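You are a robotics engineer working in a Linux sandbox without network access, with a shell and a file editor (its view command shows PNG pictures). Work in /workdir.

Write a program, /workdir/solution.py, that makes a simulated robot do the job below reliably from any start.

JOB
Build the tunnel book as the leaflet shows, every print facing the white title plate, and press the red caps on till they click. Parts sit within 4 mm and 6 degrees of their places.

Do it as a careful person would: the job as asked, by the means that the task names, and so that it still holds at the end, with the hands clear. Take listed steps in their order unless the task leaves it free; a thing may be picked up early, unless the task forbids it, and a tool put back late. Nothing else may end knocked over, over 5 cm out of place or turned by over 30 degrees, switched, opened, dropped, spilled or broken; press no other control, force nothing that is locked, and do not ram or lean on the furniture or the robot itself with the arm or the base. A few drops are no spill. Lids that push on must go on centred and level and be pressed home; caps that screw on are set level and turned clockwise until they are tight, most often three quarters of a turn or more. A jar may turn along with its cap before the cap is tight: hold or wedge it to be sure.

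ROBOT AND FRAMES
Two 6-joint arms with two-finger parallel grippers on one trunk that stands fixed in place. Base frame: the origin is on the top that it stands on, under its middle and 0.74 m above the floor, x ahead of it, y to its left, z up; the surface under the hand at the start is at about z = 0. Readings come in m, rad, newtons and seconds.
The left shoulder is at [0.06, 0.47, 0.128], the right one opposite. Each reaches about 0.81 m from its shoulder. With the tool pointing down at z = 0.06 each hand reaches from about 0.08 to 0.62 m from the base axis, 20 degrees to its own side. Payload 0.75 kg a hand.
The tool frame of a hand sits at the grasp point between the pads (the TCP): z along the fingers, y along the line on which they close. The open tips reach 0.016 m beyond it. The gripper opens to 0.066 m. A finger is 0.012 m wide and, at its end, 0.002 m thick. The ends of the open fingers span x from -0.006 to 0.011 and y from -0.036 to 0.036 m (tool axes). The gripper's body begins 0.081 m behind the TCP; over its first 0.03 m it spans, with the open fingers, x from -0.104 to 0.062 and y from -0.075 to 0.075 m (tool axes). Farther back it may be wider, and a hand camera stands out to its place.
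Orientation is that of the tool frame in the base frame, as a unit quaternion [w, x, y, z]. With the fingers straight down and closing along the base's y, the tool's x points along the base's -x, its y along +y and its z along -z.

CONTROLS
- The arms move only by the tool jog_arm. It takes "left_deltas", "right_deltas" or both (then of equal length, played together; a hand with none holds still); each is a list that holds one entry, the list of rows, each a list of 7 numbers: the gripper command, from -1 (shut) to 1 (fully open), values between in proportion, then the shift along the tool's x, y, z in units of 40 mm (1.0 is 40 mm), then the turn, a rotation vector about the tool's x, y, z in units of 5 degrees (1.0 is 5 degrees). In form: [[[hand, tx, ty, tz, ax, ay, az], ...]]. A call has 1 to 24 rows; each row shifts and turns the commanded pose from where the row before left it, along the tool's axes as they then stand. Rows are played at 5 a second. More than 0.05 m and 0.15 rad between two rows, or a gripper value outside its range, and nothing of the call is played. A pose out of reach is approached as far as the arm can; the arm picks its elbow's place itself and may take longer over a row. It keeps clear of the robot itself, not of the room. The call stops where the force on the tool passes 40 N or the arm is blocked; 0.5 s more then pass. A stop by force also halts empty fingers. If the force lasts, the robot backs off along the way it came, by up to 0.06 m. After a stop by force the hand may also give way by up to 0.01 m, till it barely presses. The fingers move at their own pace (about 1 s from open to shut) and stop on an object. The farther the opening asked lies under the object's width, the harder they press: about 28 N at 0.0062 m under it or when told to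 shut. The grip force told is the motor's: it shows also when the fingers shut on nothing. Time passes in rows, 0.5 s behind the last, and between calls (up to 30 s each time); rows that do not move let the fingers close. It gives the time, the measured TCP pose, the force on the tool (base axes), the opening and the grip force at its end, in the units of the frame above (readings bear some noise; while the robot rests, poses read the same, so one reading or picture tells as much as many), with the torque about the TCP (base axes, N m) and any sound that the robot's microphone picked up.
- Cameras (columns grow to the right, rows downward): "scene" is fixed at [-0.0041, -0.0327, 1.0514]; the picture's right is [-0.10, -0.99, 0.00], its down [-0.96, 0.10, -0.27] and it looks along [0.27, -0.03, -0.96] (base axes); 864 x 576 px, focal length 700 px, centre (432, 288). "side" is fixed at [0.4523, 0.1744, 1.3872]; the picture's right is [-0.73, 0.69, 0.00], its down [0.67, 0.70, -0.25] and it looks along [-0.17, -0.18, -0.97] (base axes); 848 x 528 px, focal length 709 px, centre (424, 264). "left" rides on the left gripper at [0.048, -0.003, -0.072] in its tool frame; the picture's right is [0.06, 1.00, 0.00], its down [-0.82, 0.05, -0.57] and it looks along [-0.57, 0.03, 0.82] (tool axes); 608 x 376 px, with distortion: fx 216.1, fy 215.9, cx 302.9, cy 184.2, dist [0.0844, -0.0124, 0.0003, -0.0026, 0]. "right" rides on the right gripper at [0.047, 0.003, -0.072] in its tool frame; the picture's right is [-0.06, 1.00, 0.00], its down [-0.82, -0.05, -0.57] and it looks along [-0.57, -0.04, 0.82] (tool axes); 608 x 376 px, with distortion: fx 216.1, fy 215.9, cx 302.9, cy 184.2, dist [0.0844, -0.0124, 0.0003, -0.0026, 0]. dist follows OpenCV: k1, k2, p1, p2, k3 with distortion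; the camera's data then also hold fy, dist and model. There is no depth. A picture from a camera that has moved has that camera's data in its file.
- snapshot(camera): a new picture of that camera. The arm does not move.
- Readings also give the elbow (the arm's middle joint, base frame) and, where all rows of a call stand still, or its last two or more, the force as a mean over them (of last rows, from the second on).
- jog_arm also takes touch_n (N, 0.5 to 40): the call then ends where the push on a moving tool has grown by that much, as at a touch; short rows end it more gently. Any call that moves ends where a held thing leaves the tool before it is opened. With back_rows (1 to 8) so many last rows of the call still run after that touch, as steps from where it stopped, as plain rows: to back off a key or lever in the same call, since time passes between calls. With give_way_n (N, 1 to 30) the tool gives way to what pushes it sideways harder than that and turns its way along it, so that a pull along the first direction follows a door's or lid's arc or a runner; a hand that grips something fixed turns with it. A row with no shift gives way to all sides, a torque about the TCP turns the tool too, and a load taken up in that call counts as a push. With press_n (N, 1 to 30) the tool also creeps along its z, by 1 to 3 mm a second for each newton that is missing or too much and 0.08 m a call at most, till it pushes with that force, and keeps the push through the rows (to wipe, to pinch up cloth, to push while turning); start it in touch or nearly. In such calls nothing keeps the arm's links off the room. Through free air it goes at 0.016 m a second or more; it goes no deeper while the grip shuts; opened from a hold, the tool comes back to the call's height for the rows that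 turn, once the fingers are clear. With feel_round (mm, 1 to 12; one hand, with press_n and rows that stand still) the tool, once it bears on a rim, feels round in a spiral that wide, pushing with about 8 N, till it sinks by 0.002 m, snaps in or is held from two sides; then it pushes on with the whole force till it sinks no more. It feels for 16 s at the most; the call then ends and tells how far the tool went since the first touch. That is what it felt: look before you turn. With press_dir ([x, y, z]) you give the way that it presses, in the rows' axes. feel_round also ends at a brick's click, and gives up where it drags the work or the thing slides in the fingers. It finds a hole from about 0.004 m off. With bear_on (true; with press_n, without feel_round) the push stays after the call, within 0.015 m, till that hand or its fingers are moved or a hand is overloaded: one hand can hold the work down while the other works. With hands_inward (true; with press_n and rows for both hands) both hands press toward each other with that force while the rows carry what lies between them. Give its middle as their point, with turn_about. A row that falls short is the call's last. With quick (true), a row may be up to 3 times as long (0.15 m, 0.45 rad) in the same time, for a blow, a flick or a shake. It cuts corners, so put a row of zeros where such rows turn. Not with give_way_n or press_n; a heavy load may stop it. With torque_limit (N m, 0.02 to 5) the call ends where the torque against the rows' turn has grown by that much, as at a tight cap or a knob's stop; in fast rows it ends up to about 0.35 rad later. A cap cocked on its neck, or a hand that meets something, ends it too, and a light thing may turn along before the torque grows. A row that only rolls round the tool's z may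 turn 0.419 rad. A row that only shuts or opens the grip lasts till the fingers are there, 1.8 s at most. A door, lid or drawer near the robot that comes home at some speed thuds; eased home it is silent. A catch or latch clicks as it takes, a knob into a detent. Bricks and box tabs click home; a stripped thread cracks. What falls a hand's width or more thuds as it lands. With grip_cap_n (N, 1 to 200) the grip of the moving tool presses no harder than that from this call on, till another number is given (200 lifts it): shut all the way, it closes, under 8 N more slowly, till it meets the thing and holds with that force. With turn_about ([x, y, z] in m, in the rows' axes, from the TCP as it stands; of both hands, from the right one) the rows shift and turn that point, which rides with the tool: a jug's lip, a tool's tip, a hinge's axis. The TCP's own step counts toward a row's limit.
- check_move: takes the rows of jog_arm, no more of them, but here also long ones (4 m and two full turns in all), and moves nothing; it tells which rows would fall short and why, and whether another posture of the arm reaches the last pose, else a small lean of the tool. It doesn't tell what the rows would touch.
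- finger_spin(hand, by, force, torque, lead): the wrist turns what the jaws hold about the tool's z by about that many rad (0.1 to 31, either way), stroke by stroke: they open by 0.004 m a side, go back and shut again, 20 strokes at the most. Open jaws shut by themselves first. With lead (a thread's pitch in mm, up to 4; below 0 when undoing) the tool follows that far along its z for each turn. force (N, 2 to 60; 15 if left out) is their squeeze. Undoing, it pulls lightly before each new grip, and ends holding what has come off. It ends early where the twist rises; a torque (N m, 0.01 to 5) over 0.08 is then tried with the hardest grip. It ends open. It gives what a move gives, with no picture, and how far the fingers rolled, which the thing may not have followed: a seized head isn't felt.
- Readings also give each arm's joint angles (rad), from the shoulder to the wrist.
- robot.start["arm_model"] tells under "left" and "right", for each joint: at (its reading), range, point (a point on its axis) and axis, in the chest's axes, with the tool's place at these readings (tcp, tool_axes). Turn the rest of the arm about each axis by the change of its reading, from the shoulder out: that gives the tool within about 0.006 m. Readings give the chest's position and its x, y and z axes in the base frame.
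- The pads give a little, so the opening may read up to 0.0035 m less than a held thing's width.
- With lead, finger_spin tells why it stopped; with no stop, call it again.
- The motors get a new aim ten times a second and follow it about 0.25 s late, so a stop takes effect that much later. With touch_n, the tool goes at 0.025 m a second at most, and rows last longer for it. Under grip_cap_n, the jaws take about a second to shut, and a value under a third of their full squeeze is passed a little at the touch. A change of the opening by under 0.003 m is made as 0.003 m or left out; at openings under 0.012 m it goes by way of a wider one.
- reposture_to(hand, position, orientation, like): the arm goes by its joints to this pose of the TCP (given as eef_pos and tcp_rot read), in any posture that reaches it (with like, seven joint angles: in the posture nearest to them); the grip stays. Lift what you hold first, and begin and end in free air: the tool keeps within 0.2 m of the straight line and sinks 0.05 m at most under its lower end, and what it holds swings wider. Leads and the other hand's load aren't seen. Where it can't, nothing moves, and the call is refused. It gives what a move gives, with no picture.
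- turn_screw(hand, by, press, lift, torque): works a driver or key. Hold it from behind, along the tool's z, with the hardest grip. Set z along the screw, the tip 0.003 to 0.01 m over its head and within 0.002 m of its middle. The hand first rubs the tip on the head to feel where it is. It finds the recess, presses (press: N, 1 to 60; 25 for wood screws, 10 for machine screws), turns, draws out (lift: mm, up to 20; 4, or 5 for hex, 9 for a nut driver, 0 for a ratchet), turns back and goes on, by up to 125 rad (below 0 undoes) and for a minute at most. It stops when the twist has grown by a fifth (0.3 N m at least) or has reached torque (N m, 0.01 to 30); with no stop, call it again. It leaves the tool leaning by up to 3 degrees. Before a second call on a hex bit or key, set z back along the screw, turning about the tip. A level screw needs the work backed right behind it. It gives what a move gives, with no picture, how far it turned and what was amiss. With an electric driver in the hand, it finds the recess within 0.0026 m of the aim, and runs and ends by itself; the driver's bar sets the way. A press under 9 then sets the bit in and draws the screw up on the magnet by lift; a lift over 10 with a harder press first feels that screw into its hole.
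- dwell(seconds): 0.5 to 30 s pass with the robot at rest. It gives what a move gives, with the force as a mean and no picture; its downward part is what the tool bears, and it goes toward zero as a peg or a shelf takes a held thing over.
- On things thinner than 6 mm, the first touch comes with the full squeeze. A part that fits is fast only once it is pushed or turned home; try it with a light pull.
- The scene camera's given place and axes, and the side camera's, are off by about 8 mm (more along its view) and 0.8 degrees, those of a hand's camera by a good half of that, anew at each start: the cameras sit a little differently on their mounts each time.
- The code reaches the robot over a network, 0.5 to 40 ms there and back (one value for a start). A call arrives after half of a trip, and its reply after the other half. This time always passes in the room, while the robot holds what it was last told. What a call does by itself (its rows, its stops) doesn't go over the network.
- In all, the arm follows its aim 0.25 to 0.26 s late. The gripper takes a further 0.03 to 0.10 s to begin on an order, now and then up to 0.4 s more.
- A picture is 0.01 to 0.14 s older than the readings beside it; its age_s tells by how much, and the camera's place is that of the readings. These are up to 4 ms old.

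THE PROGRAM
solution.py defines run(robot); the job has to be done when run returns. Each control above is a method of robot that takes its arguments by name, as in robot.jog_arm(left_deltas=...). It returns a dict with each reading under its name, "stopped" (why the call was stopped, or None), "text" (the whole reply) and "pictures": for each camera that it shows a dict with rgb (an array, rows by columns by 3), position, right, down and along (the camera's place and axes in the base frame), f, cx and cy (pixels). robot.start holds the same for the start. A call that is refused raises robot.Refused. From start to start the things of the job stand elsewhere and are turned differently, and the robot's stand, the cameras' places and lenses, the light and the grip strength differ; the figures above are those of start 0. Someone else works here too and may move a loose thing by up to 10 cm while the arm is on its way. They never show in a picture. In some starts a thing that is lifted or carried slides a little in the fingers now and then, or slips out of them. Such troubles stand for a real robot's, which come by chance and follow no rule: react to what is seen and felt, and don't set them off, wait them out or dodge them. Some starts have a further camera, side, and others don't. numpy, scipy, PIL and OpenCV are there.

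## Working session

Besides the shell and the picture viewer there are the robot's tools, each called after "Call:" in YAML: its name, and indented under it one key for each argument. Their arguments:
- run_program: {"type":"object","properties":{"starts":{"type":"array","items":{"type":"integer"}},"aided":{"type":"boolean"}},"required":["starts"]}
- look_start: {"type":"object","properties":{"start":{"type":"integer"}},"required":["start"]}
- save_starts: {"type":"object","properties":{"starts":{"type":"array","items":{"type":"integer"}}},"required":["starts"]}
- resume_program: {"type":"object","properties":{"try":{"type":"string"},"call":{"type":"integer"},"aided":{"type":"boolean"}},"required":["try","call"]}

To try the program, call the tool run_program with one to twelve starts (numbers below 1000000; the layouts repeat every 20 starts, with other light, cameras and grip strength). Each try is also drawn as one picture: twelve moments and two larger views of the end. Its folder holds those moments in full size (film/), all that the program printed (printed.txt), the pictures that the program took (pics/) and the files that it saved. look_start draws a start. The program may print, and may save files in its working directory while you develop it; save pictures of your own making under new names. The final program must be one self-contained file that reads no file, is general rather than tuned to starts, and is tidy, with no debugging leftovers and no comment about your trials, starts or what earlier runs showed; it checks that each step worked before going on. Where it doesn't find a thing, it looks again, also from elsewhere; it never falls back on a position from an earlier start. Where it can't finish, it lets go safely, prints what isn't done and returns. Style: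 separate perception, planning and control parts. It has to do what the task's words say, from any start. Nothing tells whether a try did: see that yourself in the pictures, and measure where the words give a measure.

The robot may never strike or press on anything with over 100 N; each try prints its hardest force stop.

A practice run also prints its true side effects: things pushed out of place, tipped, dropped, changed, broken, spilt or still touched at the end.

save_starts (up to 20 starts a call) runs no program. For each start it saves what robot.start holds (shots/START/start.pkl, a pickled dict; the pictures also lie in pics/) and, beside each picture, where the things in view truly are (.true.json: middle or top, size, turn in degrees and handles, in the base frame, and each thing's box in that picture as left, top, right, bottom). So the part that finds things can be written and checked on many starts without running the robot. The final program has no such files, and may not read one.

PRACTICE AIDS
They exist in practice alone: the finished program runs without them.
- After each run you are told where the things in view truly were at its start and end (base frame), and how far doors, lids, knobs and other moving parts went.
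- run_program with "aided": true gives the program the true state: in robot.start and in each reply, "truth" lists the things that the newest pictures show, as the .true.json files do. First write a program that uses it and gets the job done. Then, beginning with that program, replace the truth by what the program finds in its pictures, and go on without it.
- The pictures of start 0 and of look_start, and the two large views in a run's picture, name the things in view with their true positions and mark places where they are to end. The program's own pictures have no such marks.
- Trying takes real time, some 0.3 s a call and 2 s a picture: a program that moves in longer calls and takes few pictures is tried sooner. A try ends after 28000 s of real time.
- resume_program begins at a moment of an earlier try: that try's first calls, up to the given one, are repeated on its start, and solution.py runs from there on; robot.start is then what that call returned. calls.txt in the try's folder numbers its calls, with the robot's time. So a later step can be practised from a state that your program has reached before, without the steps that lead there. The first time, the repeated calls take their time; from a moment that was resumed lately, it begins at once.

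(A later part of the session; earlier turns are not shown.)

```bash
cd /workdir && cat src/c_parts.py
```

```text
# --------------------------------------------------------------------------------------
# The parts' outlines, each in its own frame
# --------------------------------------------------------------------------------------

PIN = revolved([(PIN_RADIUS, PILLAR_HEIGHT), (PIN_RADIUS, PIN_TOP - 0.003), (PIN_TIP_RADIUS, PIN_TOP)])
CAP = revolved([(CAP_RADIUS, 0)] + [(CAP_RADIUS * np.cos(a), CAP_WALL + (CAP_HEIGHT - CAP_WALL) * np.sin(a))
                                    for a in np.radians([0, 20, 40, 60, 80])])
FLOORS = [box_between(*block) for block in (TABLE, BOARD)]
SOLIDS = {"rail": corners(*BLOCKS["rail"]), "cap": CAP}


def card_outline(eye):
    parts = [silhouette(corners(*BLOCKS["card"]), eye, 70, ANY)]
    if abs(eye[0]) < 0.01:
        ends = [np.array([0, s * CARD_HALF[1], CARD_HEIGHT]) for s in (-1, 1)]
        parts += [line(end - 0.0005 * X, end + 0.0005 * X, 3, Y, ANY) for end in ends]
    return join(parts)


def pillar_outline(eye):
    bearing, distance = np.arctan2(eye[1], eye[0]), np.hypot(eye[0], eye[1])
    parts = [arc(Z * PILLAR_HEIGHT, PILLAR_RADIUS, 24, -1, ANY, bearing, 1.5 * np.pi), silhouette(PIN, eye, 24, WARMTH)]
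    if distance > 1.2 * PILLAR_RADIUS:
        parts.append(cylinder_sides(PILLAR_RADIUS, 0, PILLAR_HEIGHT, eye, 36, ANY))
        parts.append(arc(np.zeros(3), PILLAR_RADIUS, 20, -1, ANY, bearing, 2 * np.arccos(PILLAR_RADIUS / distance)))
    return join(parts)


def pin_outline(eye):
    """The part of a pin that stands above the rail."""
    return silhouette(np.maximum(PIN, (-1, -1, PILLAR_HEIGHT + RAIL_HEIGHT - 0.002)), eye, 30, WARMTH)


def rail_outline(eye):
    holes = [arc(np.array([s * RAIL_HOLE_X, 0, RAIL_HEIGHT]), RAIL_HOLE_RADIUS, 12, 1, ANY) for s in (-1, 1)]
    ends = [np.array([s * RAIL_HALF[0], 0, RAIL_HEIGHT * (s * eye[0] < RAIL_HALF[0])]) for s in (-1, 1)]
    return join([silhouette(corners(*BLOCKS["rail"]), eye, 70, ANY)] + holes
                + [line(end - 0.013 * Y, end + 0.013 * Y, 6, X, ANY) for end in ends])


def cap_outline(eye):
    parts = [silhouette(CAP, eye, 48, REDNESS)]
    if unit(eye)[2] < -0.35:
        parts.append(arc(np.zeros(3), CAP_BORE, 16, 1, RED))
    return join(parts)


def base_outline(eye, slots, holes):
    parts = [arc(np.r_[hole, BASE_Z], HOLE_RADIUS, 20, 1, WARMTH) for hole in holes]
    parts += [line((*a, BASE_Z), (*b, BASE_Z), 5, -normal, BLUE) for a, b, normal in rectangle_sides(*PLATE)]
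    for x in slots:
        for s in (-1, 1):
            lip = np.array([x + s * SLOT_HALF[0], 0, BASE_Z - SLOT_CHAMFER])
            parts.append(line(lip - 0.052 * Y, lip + 0.052 * Y, 8, s * X, WARMTH))
    return join(parts)


OUTLINES = {"card": card_outline, "pillar": pillar_outline, "rail": rail_outline, "cap": cap_outline}


# --------------------------------------------------------------------------------------
# Finding the parts
# --------------------------------------------------------------------------------------

def merit(fit):
    return fit.agreeing - 0.4 * fit.tried


def convincing(fit, share=0.6):
    return fit.agreeing >= max(15, share * fit.tried)


def board_grey(view, boxes):
    """The colour of the grey board in a view, which tells the light and the camera's cast."""
    axes = np.linspace(BOARD[0][:2], BOARD[1][:2], 60)[1:-1].T
    points = np.stack(np.meshgrid(*axes, FLOOR_Z), -1).reshape(-1, 3)
    points = points[view.sees(points, boxes) & (gaps(points, boxes) > 0.004)]
    return np.median(view.colours(points), 0) if len(points) > 30 else np.full(3, view.smooth.mean())


def read_prints(view, boxes):
    """For each print, the rack's slot that holds it, and how far the worst colour is from its print."""
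    patch = np.array([(-CARD_HALF[0], s * y, z) for s in (-1, 1)
                      for y in np.linspace(0.030, 0.048, 4) for z in np.linspace(0.085, 0.096, 4)])
    seen = np.array([np.median(view.colours(patch + (x, RACK_Y, FLOOR_Z)), 0) for x in RACK_X])
    ratios = np.log(np.maximum(seen, 1))[None] - np.log(board_grey(view, boxes) * list(PRINTS.values()))[:, None]
    ratios -= np.log(np.maximum(seen, 1)).mean() - np.log(board_grey(view, boxes) * list(PRINTS.values())).mean()
    distances = np.linalg.norm(ratios - 0.7 * ratios.mean(-1, keepdims=True), axis=-1)
    prints, slots = linear_sum_assignment(distances ** 2)
    return slots, distances[prints, slots].max()


def coloured(view, kind, boxes):
    """Which pixels of a view have the colour of a kind of part."""
    grey = board_grey(view, boxes)
    red, green, blue = np.moveaxis(view.smooth * grey.mean() / grey, -1, 0)
    tint, warmth = np.array([red + blue - 2 * green, red - green]) / (red + green + blue + 30)
    low, high = {"pillar": (-1, 0.01), "rail": (0.01, 0.22), "cap": (0.22, 2)}[kind]
    return ((tint > low) & (tint < high) & (warmth > 0.025)).astype(np.uint8)


class Traces:
    """Where some views show the colour of a kind of part, with nothing known to account for it."""

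    LOW, HIGH = (-0.3, -0.55, 0.005), (0.26, 0.42, 0.15)

    def __init__(self, kind, known, views=()):
        self.kind, self.known, self.maps = kind, list(known), []
        self.block = box_between(*BLOCKS[kind])
        counts = np.ceil(self.block.half / 0.009).astype(int) + 1
        self.points = np.stack(np.meshgrid(*map(np.linspace, -self.block.half, self.block.half, counts)), -1).reshape(-1, 3)
        self.points *= {"pillar": (0.55, 0.55, 0.85), "rail": (0.97, 0.85, 0.8), "cap": 0.55}[kind]
        for view, boxes in views:
            self.add(view, boxes)

    def add(self, view, boxes):
        """Take in a view: each pixel speaks for or against the part, as far as the first thing that it shows."""
        mask = coloured(view, self.kind, boxes)
        size = int(5 * np.median(self.block.half) * view.focal[0] / view.pose.p[2])
        expanse = cv2.morphologyEx(mask, cv2.MORPH_OPEN, np.ones((size, size), np.uint8))
        rays = view.rays(np.moveaxis(np.indices(mask.shape)[::-1, 1::3, 1::3], 0, -1))
        hits = np.stack([np.min([entry(view.pose.p, rays, box) for box in group], 0) for group in (boxes, FLOORS)], -1)
        hits = np.minimum(hits * (rays @ view.pose.R[:, 2:]), 5).astype(np.float32)
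        thing, floor = cv2.split(cv2.resize(hits, mask.shape[::-1], interpolation=cv2.INTER_NEAREST))
        away = cv2.distanceTransform(1 - mask, cv2.DIST_L2, 3)
        evidence = np.where(mask, (1 - expanse) * np.where(thing < floor, 0.5, 1), -np.minimum(away / 6, 1)).astype(np.float32)
        past_fingers = cv2.erode(view.range, np.ones((1, 25), np.uint8))
        self.maps.append((view, evidence, np.minimum(past_fingers, np.minimum(thing, floor) + 0.003)))
        self.strike_out(*self.known)

    def knows(self, pose):
        return any(np.linalg.norm(pose(self.block.pose.p) - other(self.block.pose.p)) < 0.008 for other in self.known)

    def account_for(self, pose):
        self.known.append(pose)
        self.strike_out(pose)

    def strike_out(self, *poses):
        """Ignore what parts at these poses would explain."""
        for view, evidence, _ in self.maps:
            cover = np.ones_like(evidence)
            for solid in (pose(corners(*np.add(BLOCKS[self.kind], [[-0.003], [0.003]]))) for pose in poses):
                if view.depths(solid).min() > 0.01:
                    cv2.fillConvexPoly(cover, cv2.convexHull(view.project(solid).astype(np.int32)), 0)
            np.minimum(evidence, cover, out=evidence)

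    def scores(self, middles, rotations, gravity=5):
        """In how many views the part shows at each of many poses, less those that deny it; low poses count more."""
        points = np.einsum("nij,pj->npi", rotations, self.points) + middles[:, None]
        heights = points[..., 2] - level_under(points)
        total = -gravity * (points[..., 2].max(1) + 10 * np.maximum(0, 0.002 - heights).mean(1))
        for view, evidence, far in self.maps:
            pixels, depths = view.project(points), view.depths(points)
            shown = (depths > 0.02) & (depths < view.sample(far, pixels, cv2.INTER_NEAREST))
            total += (view.sample(evidence, pixels) * shown).mean(1)
        return total

    def refine(self, pose):
        """The best pose near a given one, with its score."""
        middle, rotation, chance = pose(self.block.pose.p), pose.R, np.random.default_rng(0)
        for scale in 0.85 ** np.arange(16):
            steps = np.r_[np.zeros((1, 6)), chance.normal(size=(300, 6)) * scale]
            middles, rotations = middle + 0.012 * steps[:, :3], Rotation.from_rotvec(0.2 * steps[:, 3:]).as_matrix() @ rotation
            scores = self.scores(middles, rotations)
            middle, rotation = middles[scores.argmax()], rotations[scores.argmax()]
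        return scores.max(), Pose(middle, rotation) @ self.block.pose.inverse()

    def find(self):
        """The rough pose that explains most, however the part lies; or None."""
        chance, middles = np.random.default_rng(0), [np.zeros((0, 3))]
        for view, evidence, far in self.maps:
            pixels = np.argwhere((evidence > 0.5) & (far > 0.11))[:, ::-1]
            if len(pixels):
                heights = self.LOW[2] + (self.HIGH[2] - self.LOW[2]) * chance.random(8000) ** 2
                pixels = chance.choice(pixels, len(heights))
                points = view.on_level(pixels, heights)
                middles.append(points[view.depths(points) < far[pixels[:, 1], pixels[:, 0]]])
        middles = np.concatenate(middles)
        middles = middles[((middles >= self.LOW) & (middles <= self.HIGH)).all(1)]
        if not len(middles):
            return None
        angles = chance.uniform(-1, 1, (len(middles), 2)) ** (1, 3) * (np.pi, np.pi / 2)
        angles[::2, 1] += np.pi / 2 * (self.kind == "pillar")
        rotations = Rotation.from_euler("ZY", angles).as_matrix()
        starts = [Pose(middles[k], rotations[k]) @ self.block.pose.inverse() for k in np.argsort(-self.scores(middles, rotations))[:5]]
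        _, pose = max(map(self.refine, starts), key=lambda found: found[0])
        return pose if self.scores(pose([self.block.pose.p]), pose.R[None], 0) > 0.35 else None


def levels_near(place, reach):
    """The heights of table, board and fixtures within reach of a place."""
    return np.unique(level_under(place + reach * corners((-1, -1, 0), (1, 1, 0))))


def rail_rests(middle, along):
    """The ways a rail may rest at a place: flat, or tipped over an edge of the board."""
    axes = turn(Z * np.arctan2(along[1], along[0]))
    rests = [Pose((*middle[:2], z), axes) for z in levels_near(middle, 0.015)]
    for (a, _, normal) in rectangle_sides(*BOARD):
        hinge, level = Pose((*a, FLOOR_Z)), Pose((*middle[:2], FLOOR_Z), axes)
        beyond = (level(SOLIDS["rail"]) - hinge.p) @ normal
        if beyond.mean() > -0.008 and beyond.min() < 0.005:
            for scale in (0.8, 1.0, 1.25):
                tip = np.arcsin(min(0.7, scale * FLOOR_Z / beyond.max()))
                rests.append(Pose(hinge.p, turn(np.cross(Z, normal) * tip)) @ hinge.inverse() @ level)
    return rests


def round_part(kind, middle, axis):
    """The pose of a pillar or cap with its middle at a place and its top along an axis; its y axis is level."""
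    across = unit(np.cross(Z, axis)) if abs(axis[2]) < 0.999 else Y
    return Pose(middle - axis * BLOCKS[kind][1][2] / 2, nearest_rotation(np.c_[np.cross(across, axis), across, axis]))


def resting(kind, place, axis):
    """The pose of a pillar or cap that stands or lies on a place."""
    radius, _, height = BLOCKS[kind][1]
    return round_part(kind, place + Z * (radius if abs(axis[2]) < 0.9 else height / 2), axis)


def see_rail(view, rough, boxes):
    """The pose of a loose rail in a close view: resting in a plain way if that fits nearly as well as any other."""
    def best(starts, prior):
        steps = sweep((0.008, 0.008, 0, 0, 0, 0.08), [0.002] * 3 + [0.02] * 3)
        return max((fit_thing([view], rail_outline, start, boxes, trust(*prior, pose.R), (5, 3, 2, 1.5))
                    for pose in starts for start in search_thing([view], rail_outline, pose, pose, steps, 2, 2.5)), key=merit)

    middle, along = rough(Z * RAIL_HEIGHT / 2), rough.R[:, 0]
    across = unit(np.cross(Z, along))
    rolled = [Pose(middle, np.c_[along, across, np.cross(along, across)] @ turn(X * roll)) @ Pose(-Z * RAIL_HEIGHT / 2)
              for roll in np.radians(np.arange(-90, 91, 30))]
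    plain = best(rail_rests(middle, along), ((0.005, 0.005, 0.002), (0.06, 0.02, 0.1)))
    return plain if convincing(plain, 0.85) else max(plain, best(rolled, (0.01, 0.2)), key=lambda fit: merit(fit) + 5 * (fit is plain))


def see_round_part(view, kind, rough, boxes):
    """The pose of a loose pillar or cap in a close view: standing or lying if that fits, else leaning."""
    centre, outline_from = np.mean(BLOCKS[kind], 0), OUTLINES[kind]
    middle = rough(centre)
    sight = (middle - view.pose.p) / (middle - view.pose.p)[2]

    def best(starts, prior):
        steps = level_sweep(0.004, 0.001) if kind == "cap" else sweep((0.014, 0.014, 0, 0, 0, 0.06), [0.002] * 3 + [0.03] * 3)
        starts = [search_thing([view], outline_from, pose, Pose(pose(centre)), steps, 1, 2.5)[0] for pose in starts]
        return max((fit_thing([view], outline_from, start, boxes, trust(*prior), (4, 3, 2, 1.5), start(centre))
                    for start in starts), key=merit)

    if kind == "cap":
        flat = [heading(azimuth) for azimuth in range(0, 360, 30)]
        slanted = [Z] + [unit(axis + rise * Z) for axis in flat for rise in (-1.2, -0.3, 0.3, 1.2)]
    else:
        slanted = [rough.R[:, 2], -rough.R[:, 2]]
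        flat = [unit(axis * (1, 1, 0) + 1e-6 * X) for axis in slanted]
    levels = levels_near(middle, 0.008 if kind == "cap" else 0.02)
    rests = [resting(kind, np.r_[middle[:2], z], axis) for z in levels for axis in [Z, -Z] + flat]
    fit = best([rest.shifted(sight * (1, 1, 0) * np.clip((rest(centre) - middle)[2], -0.02, 0.02)) for rest in rests],
               ((0.003, 0.003, 0.0007), (0.01, 0.01, 0.3)))
    if not convincing(fit, 0.66):
        fit = max(fit, best([round_part(kind, middle, axis) for axis in slanted], (0.003, 0.2)), key=merit)
    return fit._replace(pose=round_part(kind, fit.pose(centre), fit.pose.R[:, 2]))


def see_again(view, kind, pose, boxes):
    """The pose of a loose part that ought to lie within a few millimetres of where it was seen."""
    prior = trust((0.003, 0.003, 0.001), (0.01, 0.01, 0.02))
    starts = [pose] + search_thing([view], OUTLINES[kind], pose, Pose(pose.p), level_sweep(0.004, 0.001), 2)
    return max((fit_thing([view], OUTLINES[kind], start, boxes, prior, (4, 3, 2, 1.5)) for start in starts), key=merit)


def squared(held):
    """A pose in the hand, set midway between the pads and parallel to them."""
    across = held.R[:, np.abs(held.R[1]).argmax()]
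    return Pose(held.p * (1, 0, 1), turn(np.cross(across * np.sign(across[1]), Y)) @ held.R)


def see_in_hand(views, tool, kind, held, boxes, ground=None):
    """Where a gripped part is: it may have slid along the pads and turned between them, and a round one may rock.

    One camera tells a small part's distance badly. So a cap keeps the distance that it had,
    unless the part stands on a ground of known height.
    """
    outline_from, pinch, eye, foot = OUTLINES[kind], Pose(tool(Z * 0.008), tool.R), views[0].pose.p, tool(held.p)
    rock, swivel = 0.05 if kind == "pillar" else 0.02, 0.05 if kind == "cap" else 0.1
    prior = trust((0.003, 0.0006, 0.003), (rock, swivel, 0.01), tool.R)
    gauge, level = (Z, ground) if ground else (unit(foot - eye), foot @ unit(foot - eye))
    if ground or kind == "cap":
        rise = np.r_[gauge, np.cross(foot - pinch.p, gauge)] / 0.00005
        prior += np.outer(rise, rise)

    def fitted(start):
        if ground or kind == "cap":
            start = start.shifted((start.p - eye) * (level - start.p @ gauge) / ((start.p - eye) @ gauge))
        return fit_thing(views, outline_from, start, boxes, prior, (5, 3, 2, 1.5), pinch.p)

    fits = [fitted(tool @ held), fitted(tool @ squared(held))]
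    for scale, share in ((1, 0.85), (3, 0.7)):
        if convincing(max(fits, key=merit), share):
            break
        steps = scatter((0.002 * scale, 0.0004, 0.002 * scale, rock, 0.4 * swivel * scale, 0), 4000 * scale)
        starts = search_thing(views, outline_from, tool @ squared(held), pinch, steps, 4, 2)
        fits += [fit for fit in map(fitted, starts) if convincing(fit, 0.5 + 0.06 * scale)]
    return max(fits, key=merit)


def see_base(view, slots, holes, boxes):
    """Where the base, which has some play in its fence, stands in a view."""
    prior = trust((0.0012, 0.0012, 0.0004), (0.002, 0.002, 0.006))
    fit = fit_thing([view], lambda eye: base_outline(eye, slots, holes), Pose(), boxes, prior, (4, 3, 2, 1.5))
    return fit.pose if convincing(fit) else Pose()


def see_standing(view, part, outline_from, boxes):
    """Where a part stands in a slot or hole, in which it may lean a little."""
    foot = Pose(part.p + 0.009 * Z)
    prior = trust((0.001, 0.001, 0.002), (0.02, 0.02, 0.01))
    steps = sweep((0, 0, 0, 0.05, 0.05, 0), [0.007] * 6)
    return max((fit_thing([view], outline_from, start, boxes, prior, (3, 2, 1.5), foot.p)
                for start in search_thing([view], outline_from, part, foot, steps, 2)), key=merit)


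def see_pin(view, pillar, outline_from, boxes):
    """How a pillar stands in its hole, chiefly by its pin."""
    foot, steps = Pose(pillar.p), sweep((0, 0, 0, 0.06, 0.06, 0), [0.006] * 6)
    prior = trust((0.0015, 0.0015, 0.0003), (0.02, 0.02, 0.001))
    return max((fit_thing([view], outline_from, start, boxes, prior, (3, 2, 1.5))
                for start in search_thing([view], outline_from, pillar, foot, steps, 3)), key=merit)


def see_hole(view, hole, boxes):
    """The middle of an empty hole in the base's top, which may lie a little off its place."""
    rim = arc(np.zeros(3), HOLE_RADIUS, 30, 1, WARMTH)
    start, = search_thing([view], lambda eye: rim, Pose(hole), Pose(hole), level_sweep(0.003, 0.001), 1)
    fit = fit_thing([view], lambda eye: rim, start, boxes, trust((0.002, 0.002, 0.0002), 0.001), (3, 2, 1.5))
    dbg('  hole', fit.agreeing, fit.tried, (fit.pose.p - hole) * 1e3)
    return fit.pose.p if convincing(fit, 0.45) else hole
```

```bash
cd /workdir && cat dev/ck.py; cat dev/t_find.py; cat dev/build.sh; ls dev; ls runs | tail -20; du -sh runs
```

```text
exec(open('/workdir/dev/lib.py').read())
for _f in ('e_control','f_job'):
    exec(compile(open(f'/workdir/src/{_f}.py').read(), _f, 'exec'))
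def dbg(*a): print(*a)
def keep(*a,**k): pass
class _U(pickle.Unpickler):
    def persistent_load(s,k): return None if k=='robot' else globals()[k[6:]]
def load(run,name):
    run=sorted(glob.glob(f"/workdir/runs/{run}*"),key=len)[0]
    return _U(open(f'{run}/ck_{name}.pkl','rb')).load()[1]
def show(run,ns,cols=2,scale=1.5,crop=None,out='a',gamma=0.8):
    ims=[]
    for n in ns:
        v=kept(run,n); c=Canvas(v,scale,crop,gamma)
        if 'part' in v.more:
            P=v.more['part']; c.dots(P(OUTLINES[v.more['kind']](P.inverse()(v.pose.p)).points),r=1 if scale>2 else 0)
        ims.append(c.im)
    mont(ims,cols,f'/workdir/v/{out}.png',1.0,ns)
def origin(k):
    k%=20
    return np.array([0.335-0.05*(k in (4,10,14,16)), -0.03+(-0.05 if k in (2,15) else 0 if k in (0,10,19) else 0.05),0])
_L={}
def truth(run,n,name):
    run=sorted(glob.glob(f"/workdir/runs/{run}*"),key=len)[0]
    if run not in _L: _L[run]=pickle.load(open(run+'/log.pkl','rb'))
    d=_L[run]; k=int(run.split('start')[1])
    return [(np.round((np.array(t['centre'])-origin(k))*1e3).astype(int).tolist(),t.get('tilt',0),t.get('yaw')) for t in d['log'][n-1-d['base']]['out'].get('truth',[]) if name in t['name']]
def reply(run,n):
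    truth(run,n,'x'); d=_L[sorted(glob.glob(f"/workdir/runs/{run}*"),key=len)[0]]; return d['log'][n-1-d['base']]['out']
exec(open('/workdir/dev/ck.py').read())
from multiprocessing import Pool
def job(a):
    run,ck,lo,hi=a
    b=load(run,ck); w=b.world
    L=open(f'/workdir/runs/{run}/dbg.txt').read().split('\n')
    if lo is None: lo=[int(l[1:].split()[0]) for l in L if 'STEP 5 ' in l][0]; hi=[int(l[1:].split()[0]) for l in L if 'STEP 6 ' in l][0]
    num=lambda key:[n for n in (int(l[1:].split()[0]) for l in L if key in l) if lo<n<=hi]
    for arm in w.arms:
        if arm.load: w.parts.remove(arm.load); arm.load=None
    def kept(run,n,_k=globals()['kept']):
        v=_k(run,n); tool=v.pose@b.right.calibration.mount.inverse()
        sections = tool(np.reshape(fingers(OPEN), (2, -1, 10, 3)))
        v.blank_out([finger[k:k + 2].reshape(-1, 3) for finger in sections for k in range(11)], 2); return v
    boxes=w.standing(b.right); out=[]; t0=time.time()
    for kind,cnt in (('rail',2),('cap',4)):
        known=[p.pose for p in w.parts if p.kind==kind]
        if len(known)==cnt: continue
        T=Traces(kind,known)
        for n in num(' locate '): T.add(kept(run,n),boxes)
        mid=np.mean(BLOCKS[kind],0)
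        for i in range(cnt-len(known)+1):
            P=T.find()
            if P is None: out.append('-'); break
            sc=T.refine(P)[0]
            t=min(truth(run,hi,kind),key=lambda t:np.linalg.norm(t[0]-P(mid)*1e3)); e=np.linalg.norm(t[0]-P(mid)*1e3)
            s=f'{kind[0]}{sc:.1f}/{e:.0f}'
            V=[v for v in (kept(run,n) for n in num('inspect '+kind)) if np.linalg.norm(v.more['part'](mid)-P(mid))<0.03]
            if V and e<30:
                T2=Traces(kind,known); T2.maps=list(T.maps); T2.add(V[0],boxes); Q=T2.refine(P)[1]
                f=see_rail(V[0],Q,boxes) if kind=='rail' else see_round_part(V[0],kind,Q,boxes)
                tilt=np.degrees(np.arccos(np.clip(f.pose.R[2,2],-1,1)))
                s+=f'>{np.linalg.norm(t[0]-Q(mid)*1e3):.0f}>{np.linalg.norm(t[0]-f.pose(mid)*1e3):.0f} {100*f.agreeing//f.tried}%'+(f' tilt {tilt:.0f}/{t[1]}' if tilt>2 or t[1]>2 else '')
                P=f.pose; known.append(P)
            elif e>30: s+=str(np.round(P(mid)*1e3))
            out.append(s); T.strike_out(P)
    return f'{run[4:]} {time.time()-t0:.0f}s '+' | '.join(out)
if __name__=='__main__':
    J=[(f'037_start{k}','5',None,None) for k in (4,7,9,10,11,12,13,14,15,16,17,18)]+[('037_start10','t436',436,456),('037_start4','t605',605,623),('037_start11','t557',557,565)]
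    for r in Pool(4).map(job,J): print(r)
#!/bin/bash
# usage: [RESUME=runs/x/ck_y.pkl] build.sh files...
cd /workdir; cat "$@" dev/z_dev.py > solution.py
if [ -n "$RESUME" ]; then echo "RESUME = '/workdir/$RESUME'" >> solution.py; else echo "RESUME = None" >> solution.py; fi
python3 -c "import ast;ast.parse(open('solution.py').read())"
D.pkl
G.pkl
b.sh
ba.py
build.sh
c9.sh
cam.py
capset.py
ck.py
ed.py
j.sh
kin.py
last.sh
lib.py
lib0.py
mont.py
sum.sh
t1.py
t_arm.py
t_arm2.py
t_b.py
t_ba.py
t_cap.py
t_cap2.py
t_cap3.py
t_card.py
t_edge.py
t_find.py
t_fing.py
t_fr.py
t_fr2.py
t_fr3.py
t_fr4.py
t_fr5.py
t_hand.py
t_kp.py
t_lag.py
t_low.py
t_mask.py
t_pil.py
t_plan.py
t_push.py
t_q.py
t_rail.py
t_ramp.py
t_s.py
t_search.py
t_wall.py
t_way.py
x1.py
x2.py
x3.py
x4.py
x5.py
x6.py
x7.py
x8.py
x9.py
xc.py
xw.py
z_dev.py
028_start8
029_start0
030_start0
031_start2
032_start6
033_start2
034_start2
035_start2
037_start10
037_start11
037_start12
037_start13
037_start14
037_start15
037_start16
037_start17
037_start18
037_start4
037_start7
037_start9
1.5G	runs
```

```bash
cd /workdir && cat dev/z_dev.py; cat dev/lib.py; cat src/a_head.py; df -h . | tail -1
```

```text
# ---------------------------------------------------------------- development wrapper
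import pickle, time, sys, traceback, io, os
class Recorder:
    def __init__(s, robot):
        s._r = robot; s.start = robot.start; s.Refused = robot.Refused; s.log = []; s.base = 0; s.time = 0.0
    def __getattr__(s, name):
        def call(**kw):
            try: out = getattr(s._r, name)(**kw)
            except s.Refused as e:
                s.log.append(dict(name=name, kw=kw, refused=str(e))); raise
            keep = dict(out); keep['pictures'] = {c: {k: v for k, v in p.items() if k != 'rgb'} for c, p in out.get('pictures', {}).items()}
            s.log.append(dict(name=name, kw=kw, out=keep)); s.time = out.get('time', s.time)
            for c, p in out.get('pictures', {}).items():
                os.makedirs('im', exist_ok=True); cv2.imwrite('im/%04d.png' % ncall(), np.asarray(p['rgb'])[..., ::-1])
            return out
        return call
    def save(s):
        pickle.dump(dict(start=s.start, log=s.log, base=s.base), open('log.pkl', 'wb'))
_LOG = []; _REC = [None]; _VIEWS = {}
def ncall(): return _REC[0].base + len(_REC[0].log)
def dbg(*a):
    _LOG.append(f'[{ncall()} {_REC[0].time:.0f}s] ' + ' '.join(np.array2string(x, precision=1, suppress_small=True, max_line_width=250) if isinstance(x, np.ndarray) else f'{x:.2f}' if isinstance(x, float) else str(x) for x in a))
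def keep(view, **more):
    _VIEWS[ncall()] = dict(p=view.pose.p, R=view.pose.R, focal=view.focal, centre=view.centre, lens=view.lens, **{k: (v.p, v.R) if isinstance(v, Pose) else v for k, v in more.items()})
class _P(pickle.Pickler):
    def persistent_id(s, o):
        if isinstance(o, Recorder): return 'robot'
        if isinstance(o, type) and globals().get(o.__name__) is o and o.__module__ == __name__: return 'class ' + o.__name__
class _U(pickle.Unpickler):
    def persistent_load(s, k): return _REC[0] if k == 'robot' else globals()[k[6:]]
def checkpoint(name, obj):
    dbg('CHECKPOINT', name, ncall())
    with open(f'ck_{name}.pkl', 'wb') as f: _P(f).dump((ncall(), obj))
def fixup(B):
    if '/028_' in RESUME:
        for a in B.world.arms: a.offset = a.offset - (0, 0.0135, 0.007, -0.002, 0, 0)
    B.world.__dict__.setdefault('setbacks', []); B.__dict__.setdefault('errand', B.__dict__.get('carrying'))
    for p in B.world.parts: p.__dict__.setdefault("snapped", False)
    P = B.world.parts; pil = [p for p in P if p.kind == "pillar"]
    if not any(p.built for p in pil) and pil[0].pose.p[0] == -0.08: P.remove(pil[0]); P.append(pil[0])
def restore():
    with open(RESUME, 'rb') as f: _REC[0].base, obj = _U(f).load()
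    fixup(obj); return obj
_inner = run
def run(robot):
    r = Recorder(robot); _REC[0] = r
    try: _inner(r)
    except BaseException:
        dbg(traceback.format_exc()); print("EXC")
    finally:
        r.save(); open('dbg.txt', 'w').write('\n'.join(_LOG) + '\n'); pickle.dump(_VIEWS, open('views.pkl', 'wb'))
import pickle, json, sys, os, glob, time
sys.path.insert(0,'/workdir/dev')
from mont import mont
for _f in ('a_head','b_vision','c_parts','d_plan'):
    exec(compile(open(f'/workdir/src/{_f}.py').read(), _f, 'exec'))
np.set_printoptions(precision=2, suppress=True, linewidth=200)
def load_pic(path):
    d=json.load(open(path.replace('.png','.json'))); d['rgb']=cv2.imread(path)[...,::-1].copy(); return d
def pic_pose(d):
    return Pose(d['position'], nearest_rotation(np.array([d['right'],d['down'],d['along']]).T))
class Canvas:
    def __init__(s, view, scale=2, crop=None, gamma=1.0):
        s.v=view; s.k=scale; h,w=view.rgb.shape[:2]; s.c=crop or (0,0,w,h)
        x0,y0,x1,y1=s.c
        im=view.rgb[y0:y1,x0:x1,::-1]
        if gamma!=1: im=(255*(im/255.)**gamma).astype(np.uint8)
        s.im=cv2.resize(im,None,fx=scale,fy=scale,interpolation=cv2.INTER_CUBIC)
    def px(s,p): return (np.asarray(p)-s.c[:2]+0.5)*s.k-0.5
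    def dots(s,P,col=(0,255,0),r=1,pix=False):
        for u in s.px(P if pix else s.v.project(P)): 
            if np.abs(u).max()<1e4: cv2.circle(s.im,tuple(int(round(x)) for x in u),r,col,-1)
    def seg(s,a,b,col=(0,255,0)):
        P=s.px(s.v.project(np.linspace(a,b,8)))
        cv2.polylines(s.im,[np.clip(P,-5000,5000).round().astype(np.int32)],False,col,1,cv2.LINE_AA)
    def corners(s,C,col=(0,255,0)):
        for i in range(8):
            for b in (1,2,4):
                if not i&b: s.seg(C[i],C[i|b],col)
    def box(s,pose,low,high,col=(0,255,0)):
        s.corners(pose(np.array([(x,y,z) for x in (low[0],high[0]) for y in (low[1],high[1]) for z in (low[2],high[2])])),col)
    def save(s,n='a'): cv2.imwrite(f'/workdir/v/{n}.png',s.im)
_V={}
def kept(run,n):
    run=sorted(glob.glob(f"/workdir/runs/{run}*"),key=len)[0]
    if run not in _V: _V[run]=pickle.load(open(run+'/views.pkl','rb'))
    d=_V[run][n]
    v=View(dict(rgb=cv2.imread(run+'/im/%04d.png'%n)[...,::-1].copy(),f=d['focal'][0],fy=d['focal'][1],cx=d['centre'][0],cy=d['centre'][1],dist=d['lens']),Pose(d['p'],d['R']))
    v.more={k:(Pose(*x) if isinstance(x,tuple) and len(x)==2 and np.shape(x[1])==(3,3) else x) for k,x in d.items()}
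    return v
def ring(c,r,n=40,R=np.eye(3)):
    a=np.arange(n)*2*np.pi/n; return np.asarray(c)+np.c_[np.cos(a),np.sin(a),0*a]*r@R.T
"""Builds the tunnel book: six cards, four pillars, two rails and four caps.

All work is done in the kit frame: its origin lies on the table under the middle of the
slotted base, x points from the title plate to the back, y to the left and z up. Each arm
calibrates its joints and its hand camera against the kit and is steered in that frame.

Parts: geometry, perception, planning, control, and the job itself.
"""
import re
from collections import namedtuple
from functools import partial

import cv2
import numpy as np
from scipy.optimize import linear_sum_assignment
from scipy.spatial.transform import Rotation

# ======================================================================================
# Geometry: the kit's dimensions (m), rigid transforms and the arm's chain
# ======================================================================================

TABLE = ((-1.0, -1.0, -0.1), (1.0, 1.0, 0.0))
BOARD = ((-0.130, -0.380, 0.0), (0.190, 0.380, 0.018))
FENCE = ((-0.095, -0.093, 0.018), (0.095, 0.093, 0.0255))
BASE = ((-0.086, -0.084, 0.018), (0.086, 0.084, 0.042))
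HOLDER = ((-0.100, -0.165, 0.018), (0.120, -0.135, 0.036))
RACK = ((-0.105, 0.166, 0.018), (0.125, 0.294, 0.034))
PLATE = ((-0.081, -0.030), (-0.065, 0.030))
FLOOR_Z, SEAT_Z, BASE_Z = BOARD[1][2], 0.024, BASE[1][2]
SLOT_X = 0.055 - 0.022 * np.arange(6)
SLOT_HALF, SLOT_CHAMFER = (0.002, 0.0556), 0.0014
HOLES = [(0.072, 0.068), (-0.072, 0.068), (0.072, -0.068), (-0.072, -0.068)]
HOLE_RADIUS = 0.00705
RACK_X, RACK_Y = -0.09 + 0.04 * np.arange(6), 0.230
HOLDER_X, HOLDER_Y = -0.08 + 0.06 * np.arange(4), -0.150

CARD_HALF, CARD_HEIGHT = (0.0015, 0.055), 0.105
PILLAR_RADIUS, PILLAR_HEIGHT, PIN_RADIUS, PIN_TIP_RADIUS, PIN_TOP = 0.007, 0.106, 0.003, 0.0018, 0.123
RAIL_HALF, RAIL_HEIGHT, RAIL_HOLE_X, RAIL_HOLE_RADIUS = (0.086, 0.0158), 0.009, 0.072, 0.0037
CAP_RADIUS, CAP_WALL, CAP_HEIGHT, CAP_BORE = 0.0089, 0.0112, 0.017, 0.0033
RAIL_Z = SEAT_Z + PILLAR_HEIGHT
CAP_Z = RAIL_Z + RAIL_HEIGHT

# Each part's own frame has its origin under its middle, and its axes as they lie in the finished book.
BLOCKS = {"card": ((-CARD_HALF[0], -CARD_HALF[1], 0), (*CARD_HALF, CARD_HEIGHT)),
          "pillar": ((-PILLAR_RADIUS, -PILLAR_RADIUS, 0), (PILLAR_RADIUS, PILLAR_RADIUS, PIN_TOP)),
          "rail": ((-RAIL_HALF[0], -RAIL_HALF[1], 0), (*RAIL_HALF, RAIL_HEIGHT)),
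          "cap": ((-CAP_RADIUS, -CAP_RADIUS, 0), (CAP_RADIUS, CAP_RADIUS, CAP_HEIGHT))}

# The cards in the leaflet's order, from the back slot to the title plate; colours are relative to the board's grey.
PRINTS = {"orange": (1.70, 0.94, 0.38), "purple": (0.70, 0.47, 0.84), "blue": (0.60, 0.73, 1.20),
          "teal": (0.45, 0.88, 0.80), "green": (0.65, 0.95, 0.50), "black": (0.45, 0.40, 0.34)}

X, Y, Z = np.eye(3)


def unit(v):
    v = np.asarray(v, float)
    return v / np.maximum(np.linalg.norm(v, axis=-1, keepdims=True), 1e-12)


def turn(vector):
    """Rotation matrix of a rotation vector."""
    return cv2.Rodrigues(np.asarray(vector, float))[0]


def turn_vector(matrix):
    sine = np.array([matrix[2, 1] - matrix[1, 2], matrix[0, 2] - matrix[2, 0], matrix[1, 0] - matrix[0, 1]]) / 2
    cosine = (np.trace(matrix) - 1) / 2
    if cosine < -0.99:
        return Rotation.from_matrix(matrix).as_rotvec()
    return sine / np.sinc(np.arctan2(np.sqrt(sine @ sine), cosine) / np.pi)


def nearest_rotation(matrix):
    u, _, vt = np.linalg.svd(matrix)
    return u @ vt


class Pose:
    """A rigid transform."""

    def __init__(self, p=(0, 0, 0), R=np.eye(3)):
        self.p, self.R = np.array(p, float), np.array(R, float)

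    def __matmul__(self, other):
        return Pose(self.p + self.R @ other.p, self.R @ other.R)

    def __call__(self, points):
        return np.asarray(points, float) @ self.R.T + self.p

    def inverse(self):
        return Pose(-self.R.T @ self.p, self.R.T)

    def shifted(self, shift):
        return Pose(self.p + shift, self.R)

    def nudged(self, step):
        """Shifted by step[:3] and turned about its own origin by step[3:], in outer axes."""
        return Pose(self.p + step[:3], turn(step[3:]) @ self.R)

    def step_to(self, other):
        return np.r_[other.p - self.p, turn_vector(other.R @ self.R.T)]


def leaning(azimuth, lean):
    """Tool axes with the fingers leaning towards an azimuth, the camera on that side (degrees)."""
    return turn(Z * np.radians(azimuth)) @ turn(-Y * np.radians(lean)) @ np.diag([1.0, -1.0, -1.0])


def heading(azimuth):
    return np.array([np.cos(np.radians(azimuth)), np.sin(np.radians(azimuth)), 0.0])


def level_under(points):
    """The height of the table, the board or a fixture under points."""
    points = np.asarray(points, float)[..., :2]
    return np.max([high[2] * ((points > low[:2]) & (points < high[:2])).all(-1) for low, high in (BOARD, BASE, HOLDER, RACK)], 0)


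class Chain:
    """The arm as its motors tell it, in the robot's base frame."""

    USED = [0, 1, 3, 4, 5, 6]

    def __init__(self, start, side):
        model = start["arm_model"][side]
        chest = Pose(start["chest position"], nearest_rotation(np.array(start["chest axes"]).T))
        self.zero = np.array(model["at"])[self.USED]
        self.low, self.high = np.array(model["range"])[self.USED].T
        self.points = chest(np.array(model["point"])[self.USED])
        self.axes = unit(np.array(model["axis"])[self.USED] @ chest.R.T)
        self.tool = chest @ Pose(model["tcp"], nearest_rotation(np.array(model["tool_axes"]).T))

    def frames(self, q):
        """The tool's pose, and a point and the axis of each joint."""
        R, t = np.eye(3), np.zeros(3)
        points, axes = np.empty((6, 3)), np.empty((6, 3))
        for j in range(6):
            points[j], axes[j] = R @ self.points[j] + t, R @ self.axes[j]
            R = R @ turn(self.axes[j] * (q[j] - self.zero[j]))
            t = points[j] - R @ self.points[j]
        return Pose(t, R) @ self.tool, points, axes

    def pose(self, q):
        return self.frames(q)[0]

    def jacobian(self, q):
        tool, points, axes = self.frames(q)
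        return tool, np.vstack([np.cross(axes, tool.p - points).T, axes.T])

    def usual_posture(self, target):
        """A first guess for a target: elbow up and wrist bent down."""
        q = np.array([self.zero[0], 0.2, 1.3, 0.0, 1.2, 0.0])
        now, wanted = (point - self.points[0] for point in (self.points[4], target((0, 0, -0.2))))
        q[0] += np.arctan2(np.cross(now, wanted) @ self.axes[0], now[:2] @ wanted[:2])
        roll = self.pose(q).R.T @ target.R
        q[5] = np.arctan2(roll[1, 0] - roll[0, 1], roll[0, 0] + roll[1, 1]) * np.sign(self.axes[5] @ self.tool.R[:, 2])
        return q

    def allows(self, q):
        """Whether a posture keeps away from the joints' ends, a stretched elbow and a straight wrist."""
        return (q > self.low + 0.04).all() and (q < self.high - 0.04).all() and q[2] > 0.3 and q[4] > 0.15

    def solve(self, target, seed):
        """Joint angles near the seed that reach the target, or None."""
        q = np.array(seed, float)
        for _ in range(25):
            tool, jacobian = self.jacobian(q)
            miss = tool.step_to(target)
            if np.abs(miss).max() < 1e-6:
                q[5] = (q[5] + np.pi) % (2 * np.pi) - np.pi
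                return q
            step = jacobian.T @ np.linalg.solve(jacobian @ jacobian.T + 1e-5 * np.eye(6), miss)
            q += step * min(1.0, 0.35 / np.abs(step).max())
        return None
/dev/vda        252G  3.1G   79G   4% /
```

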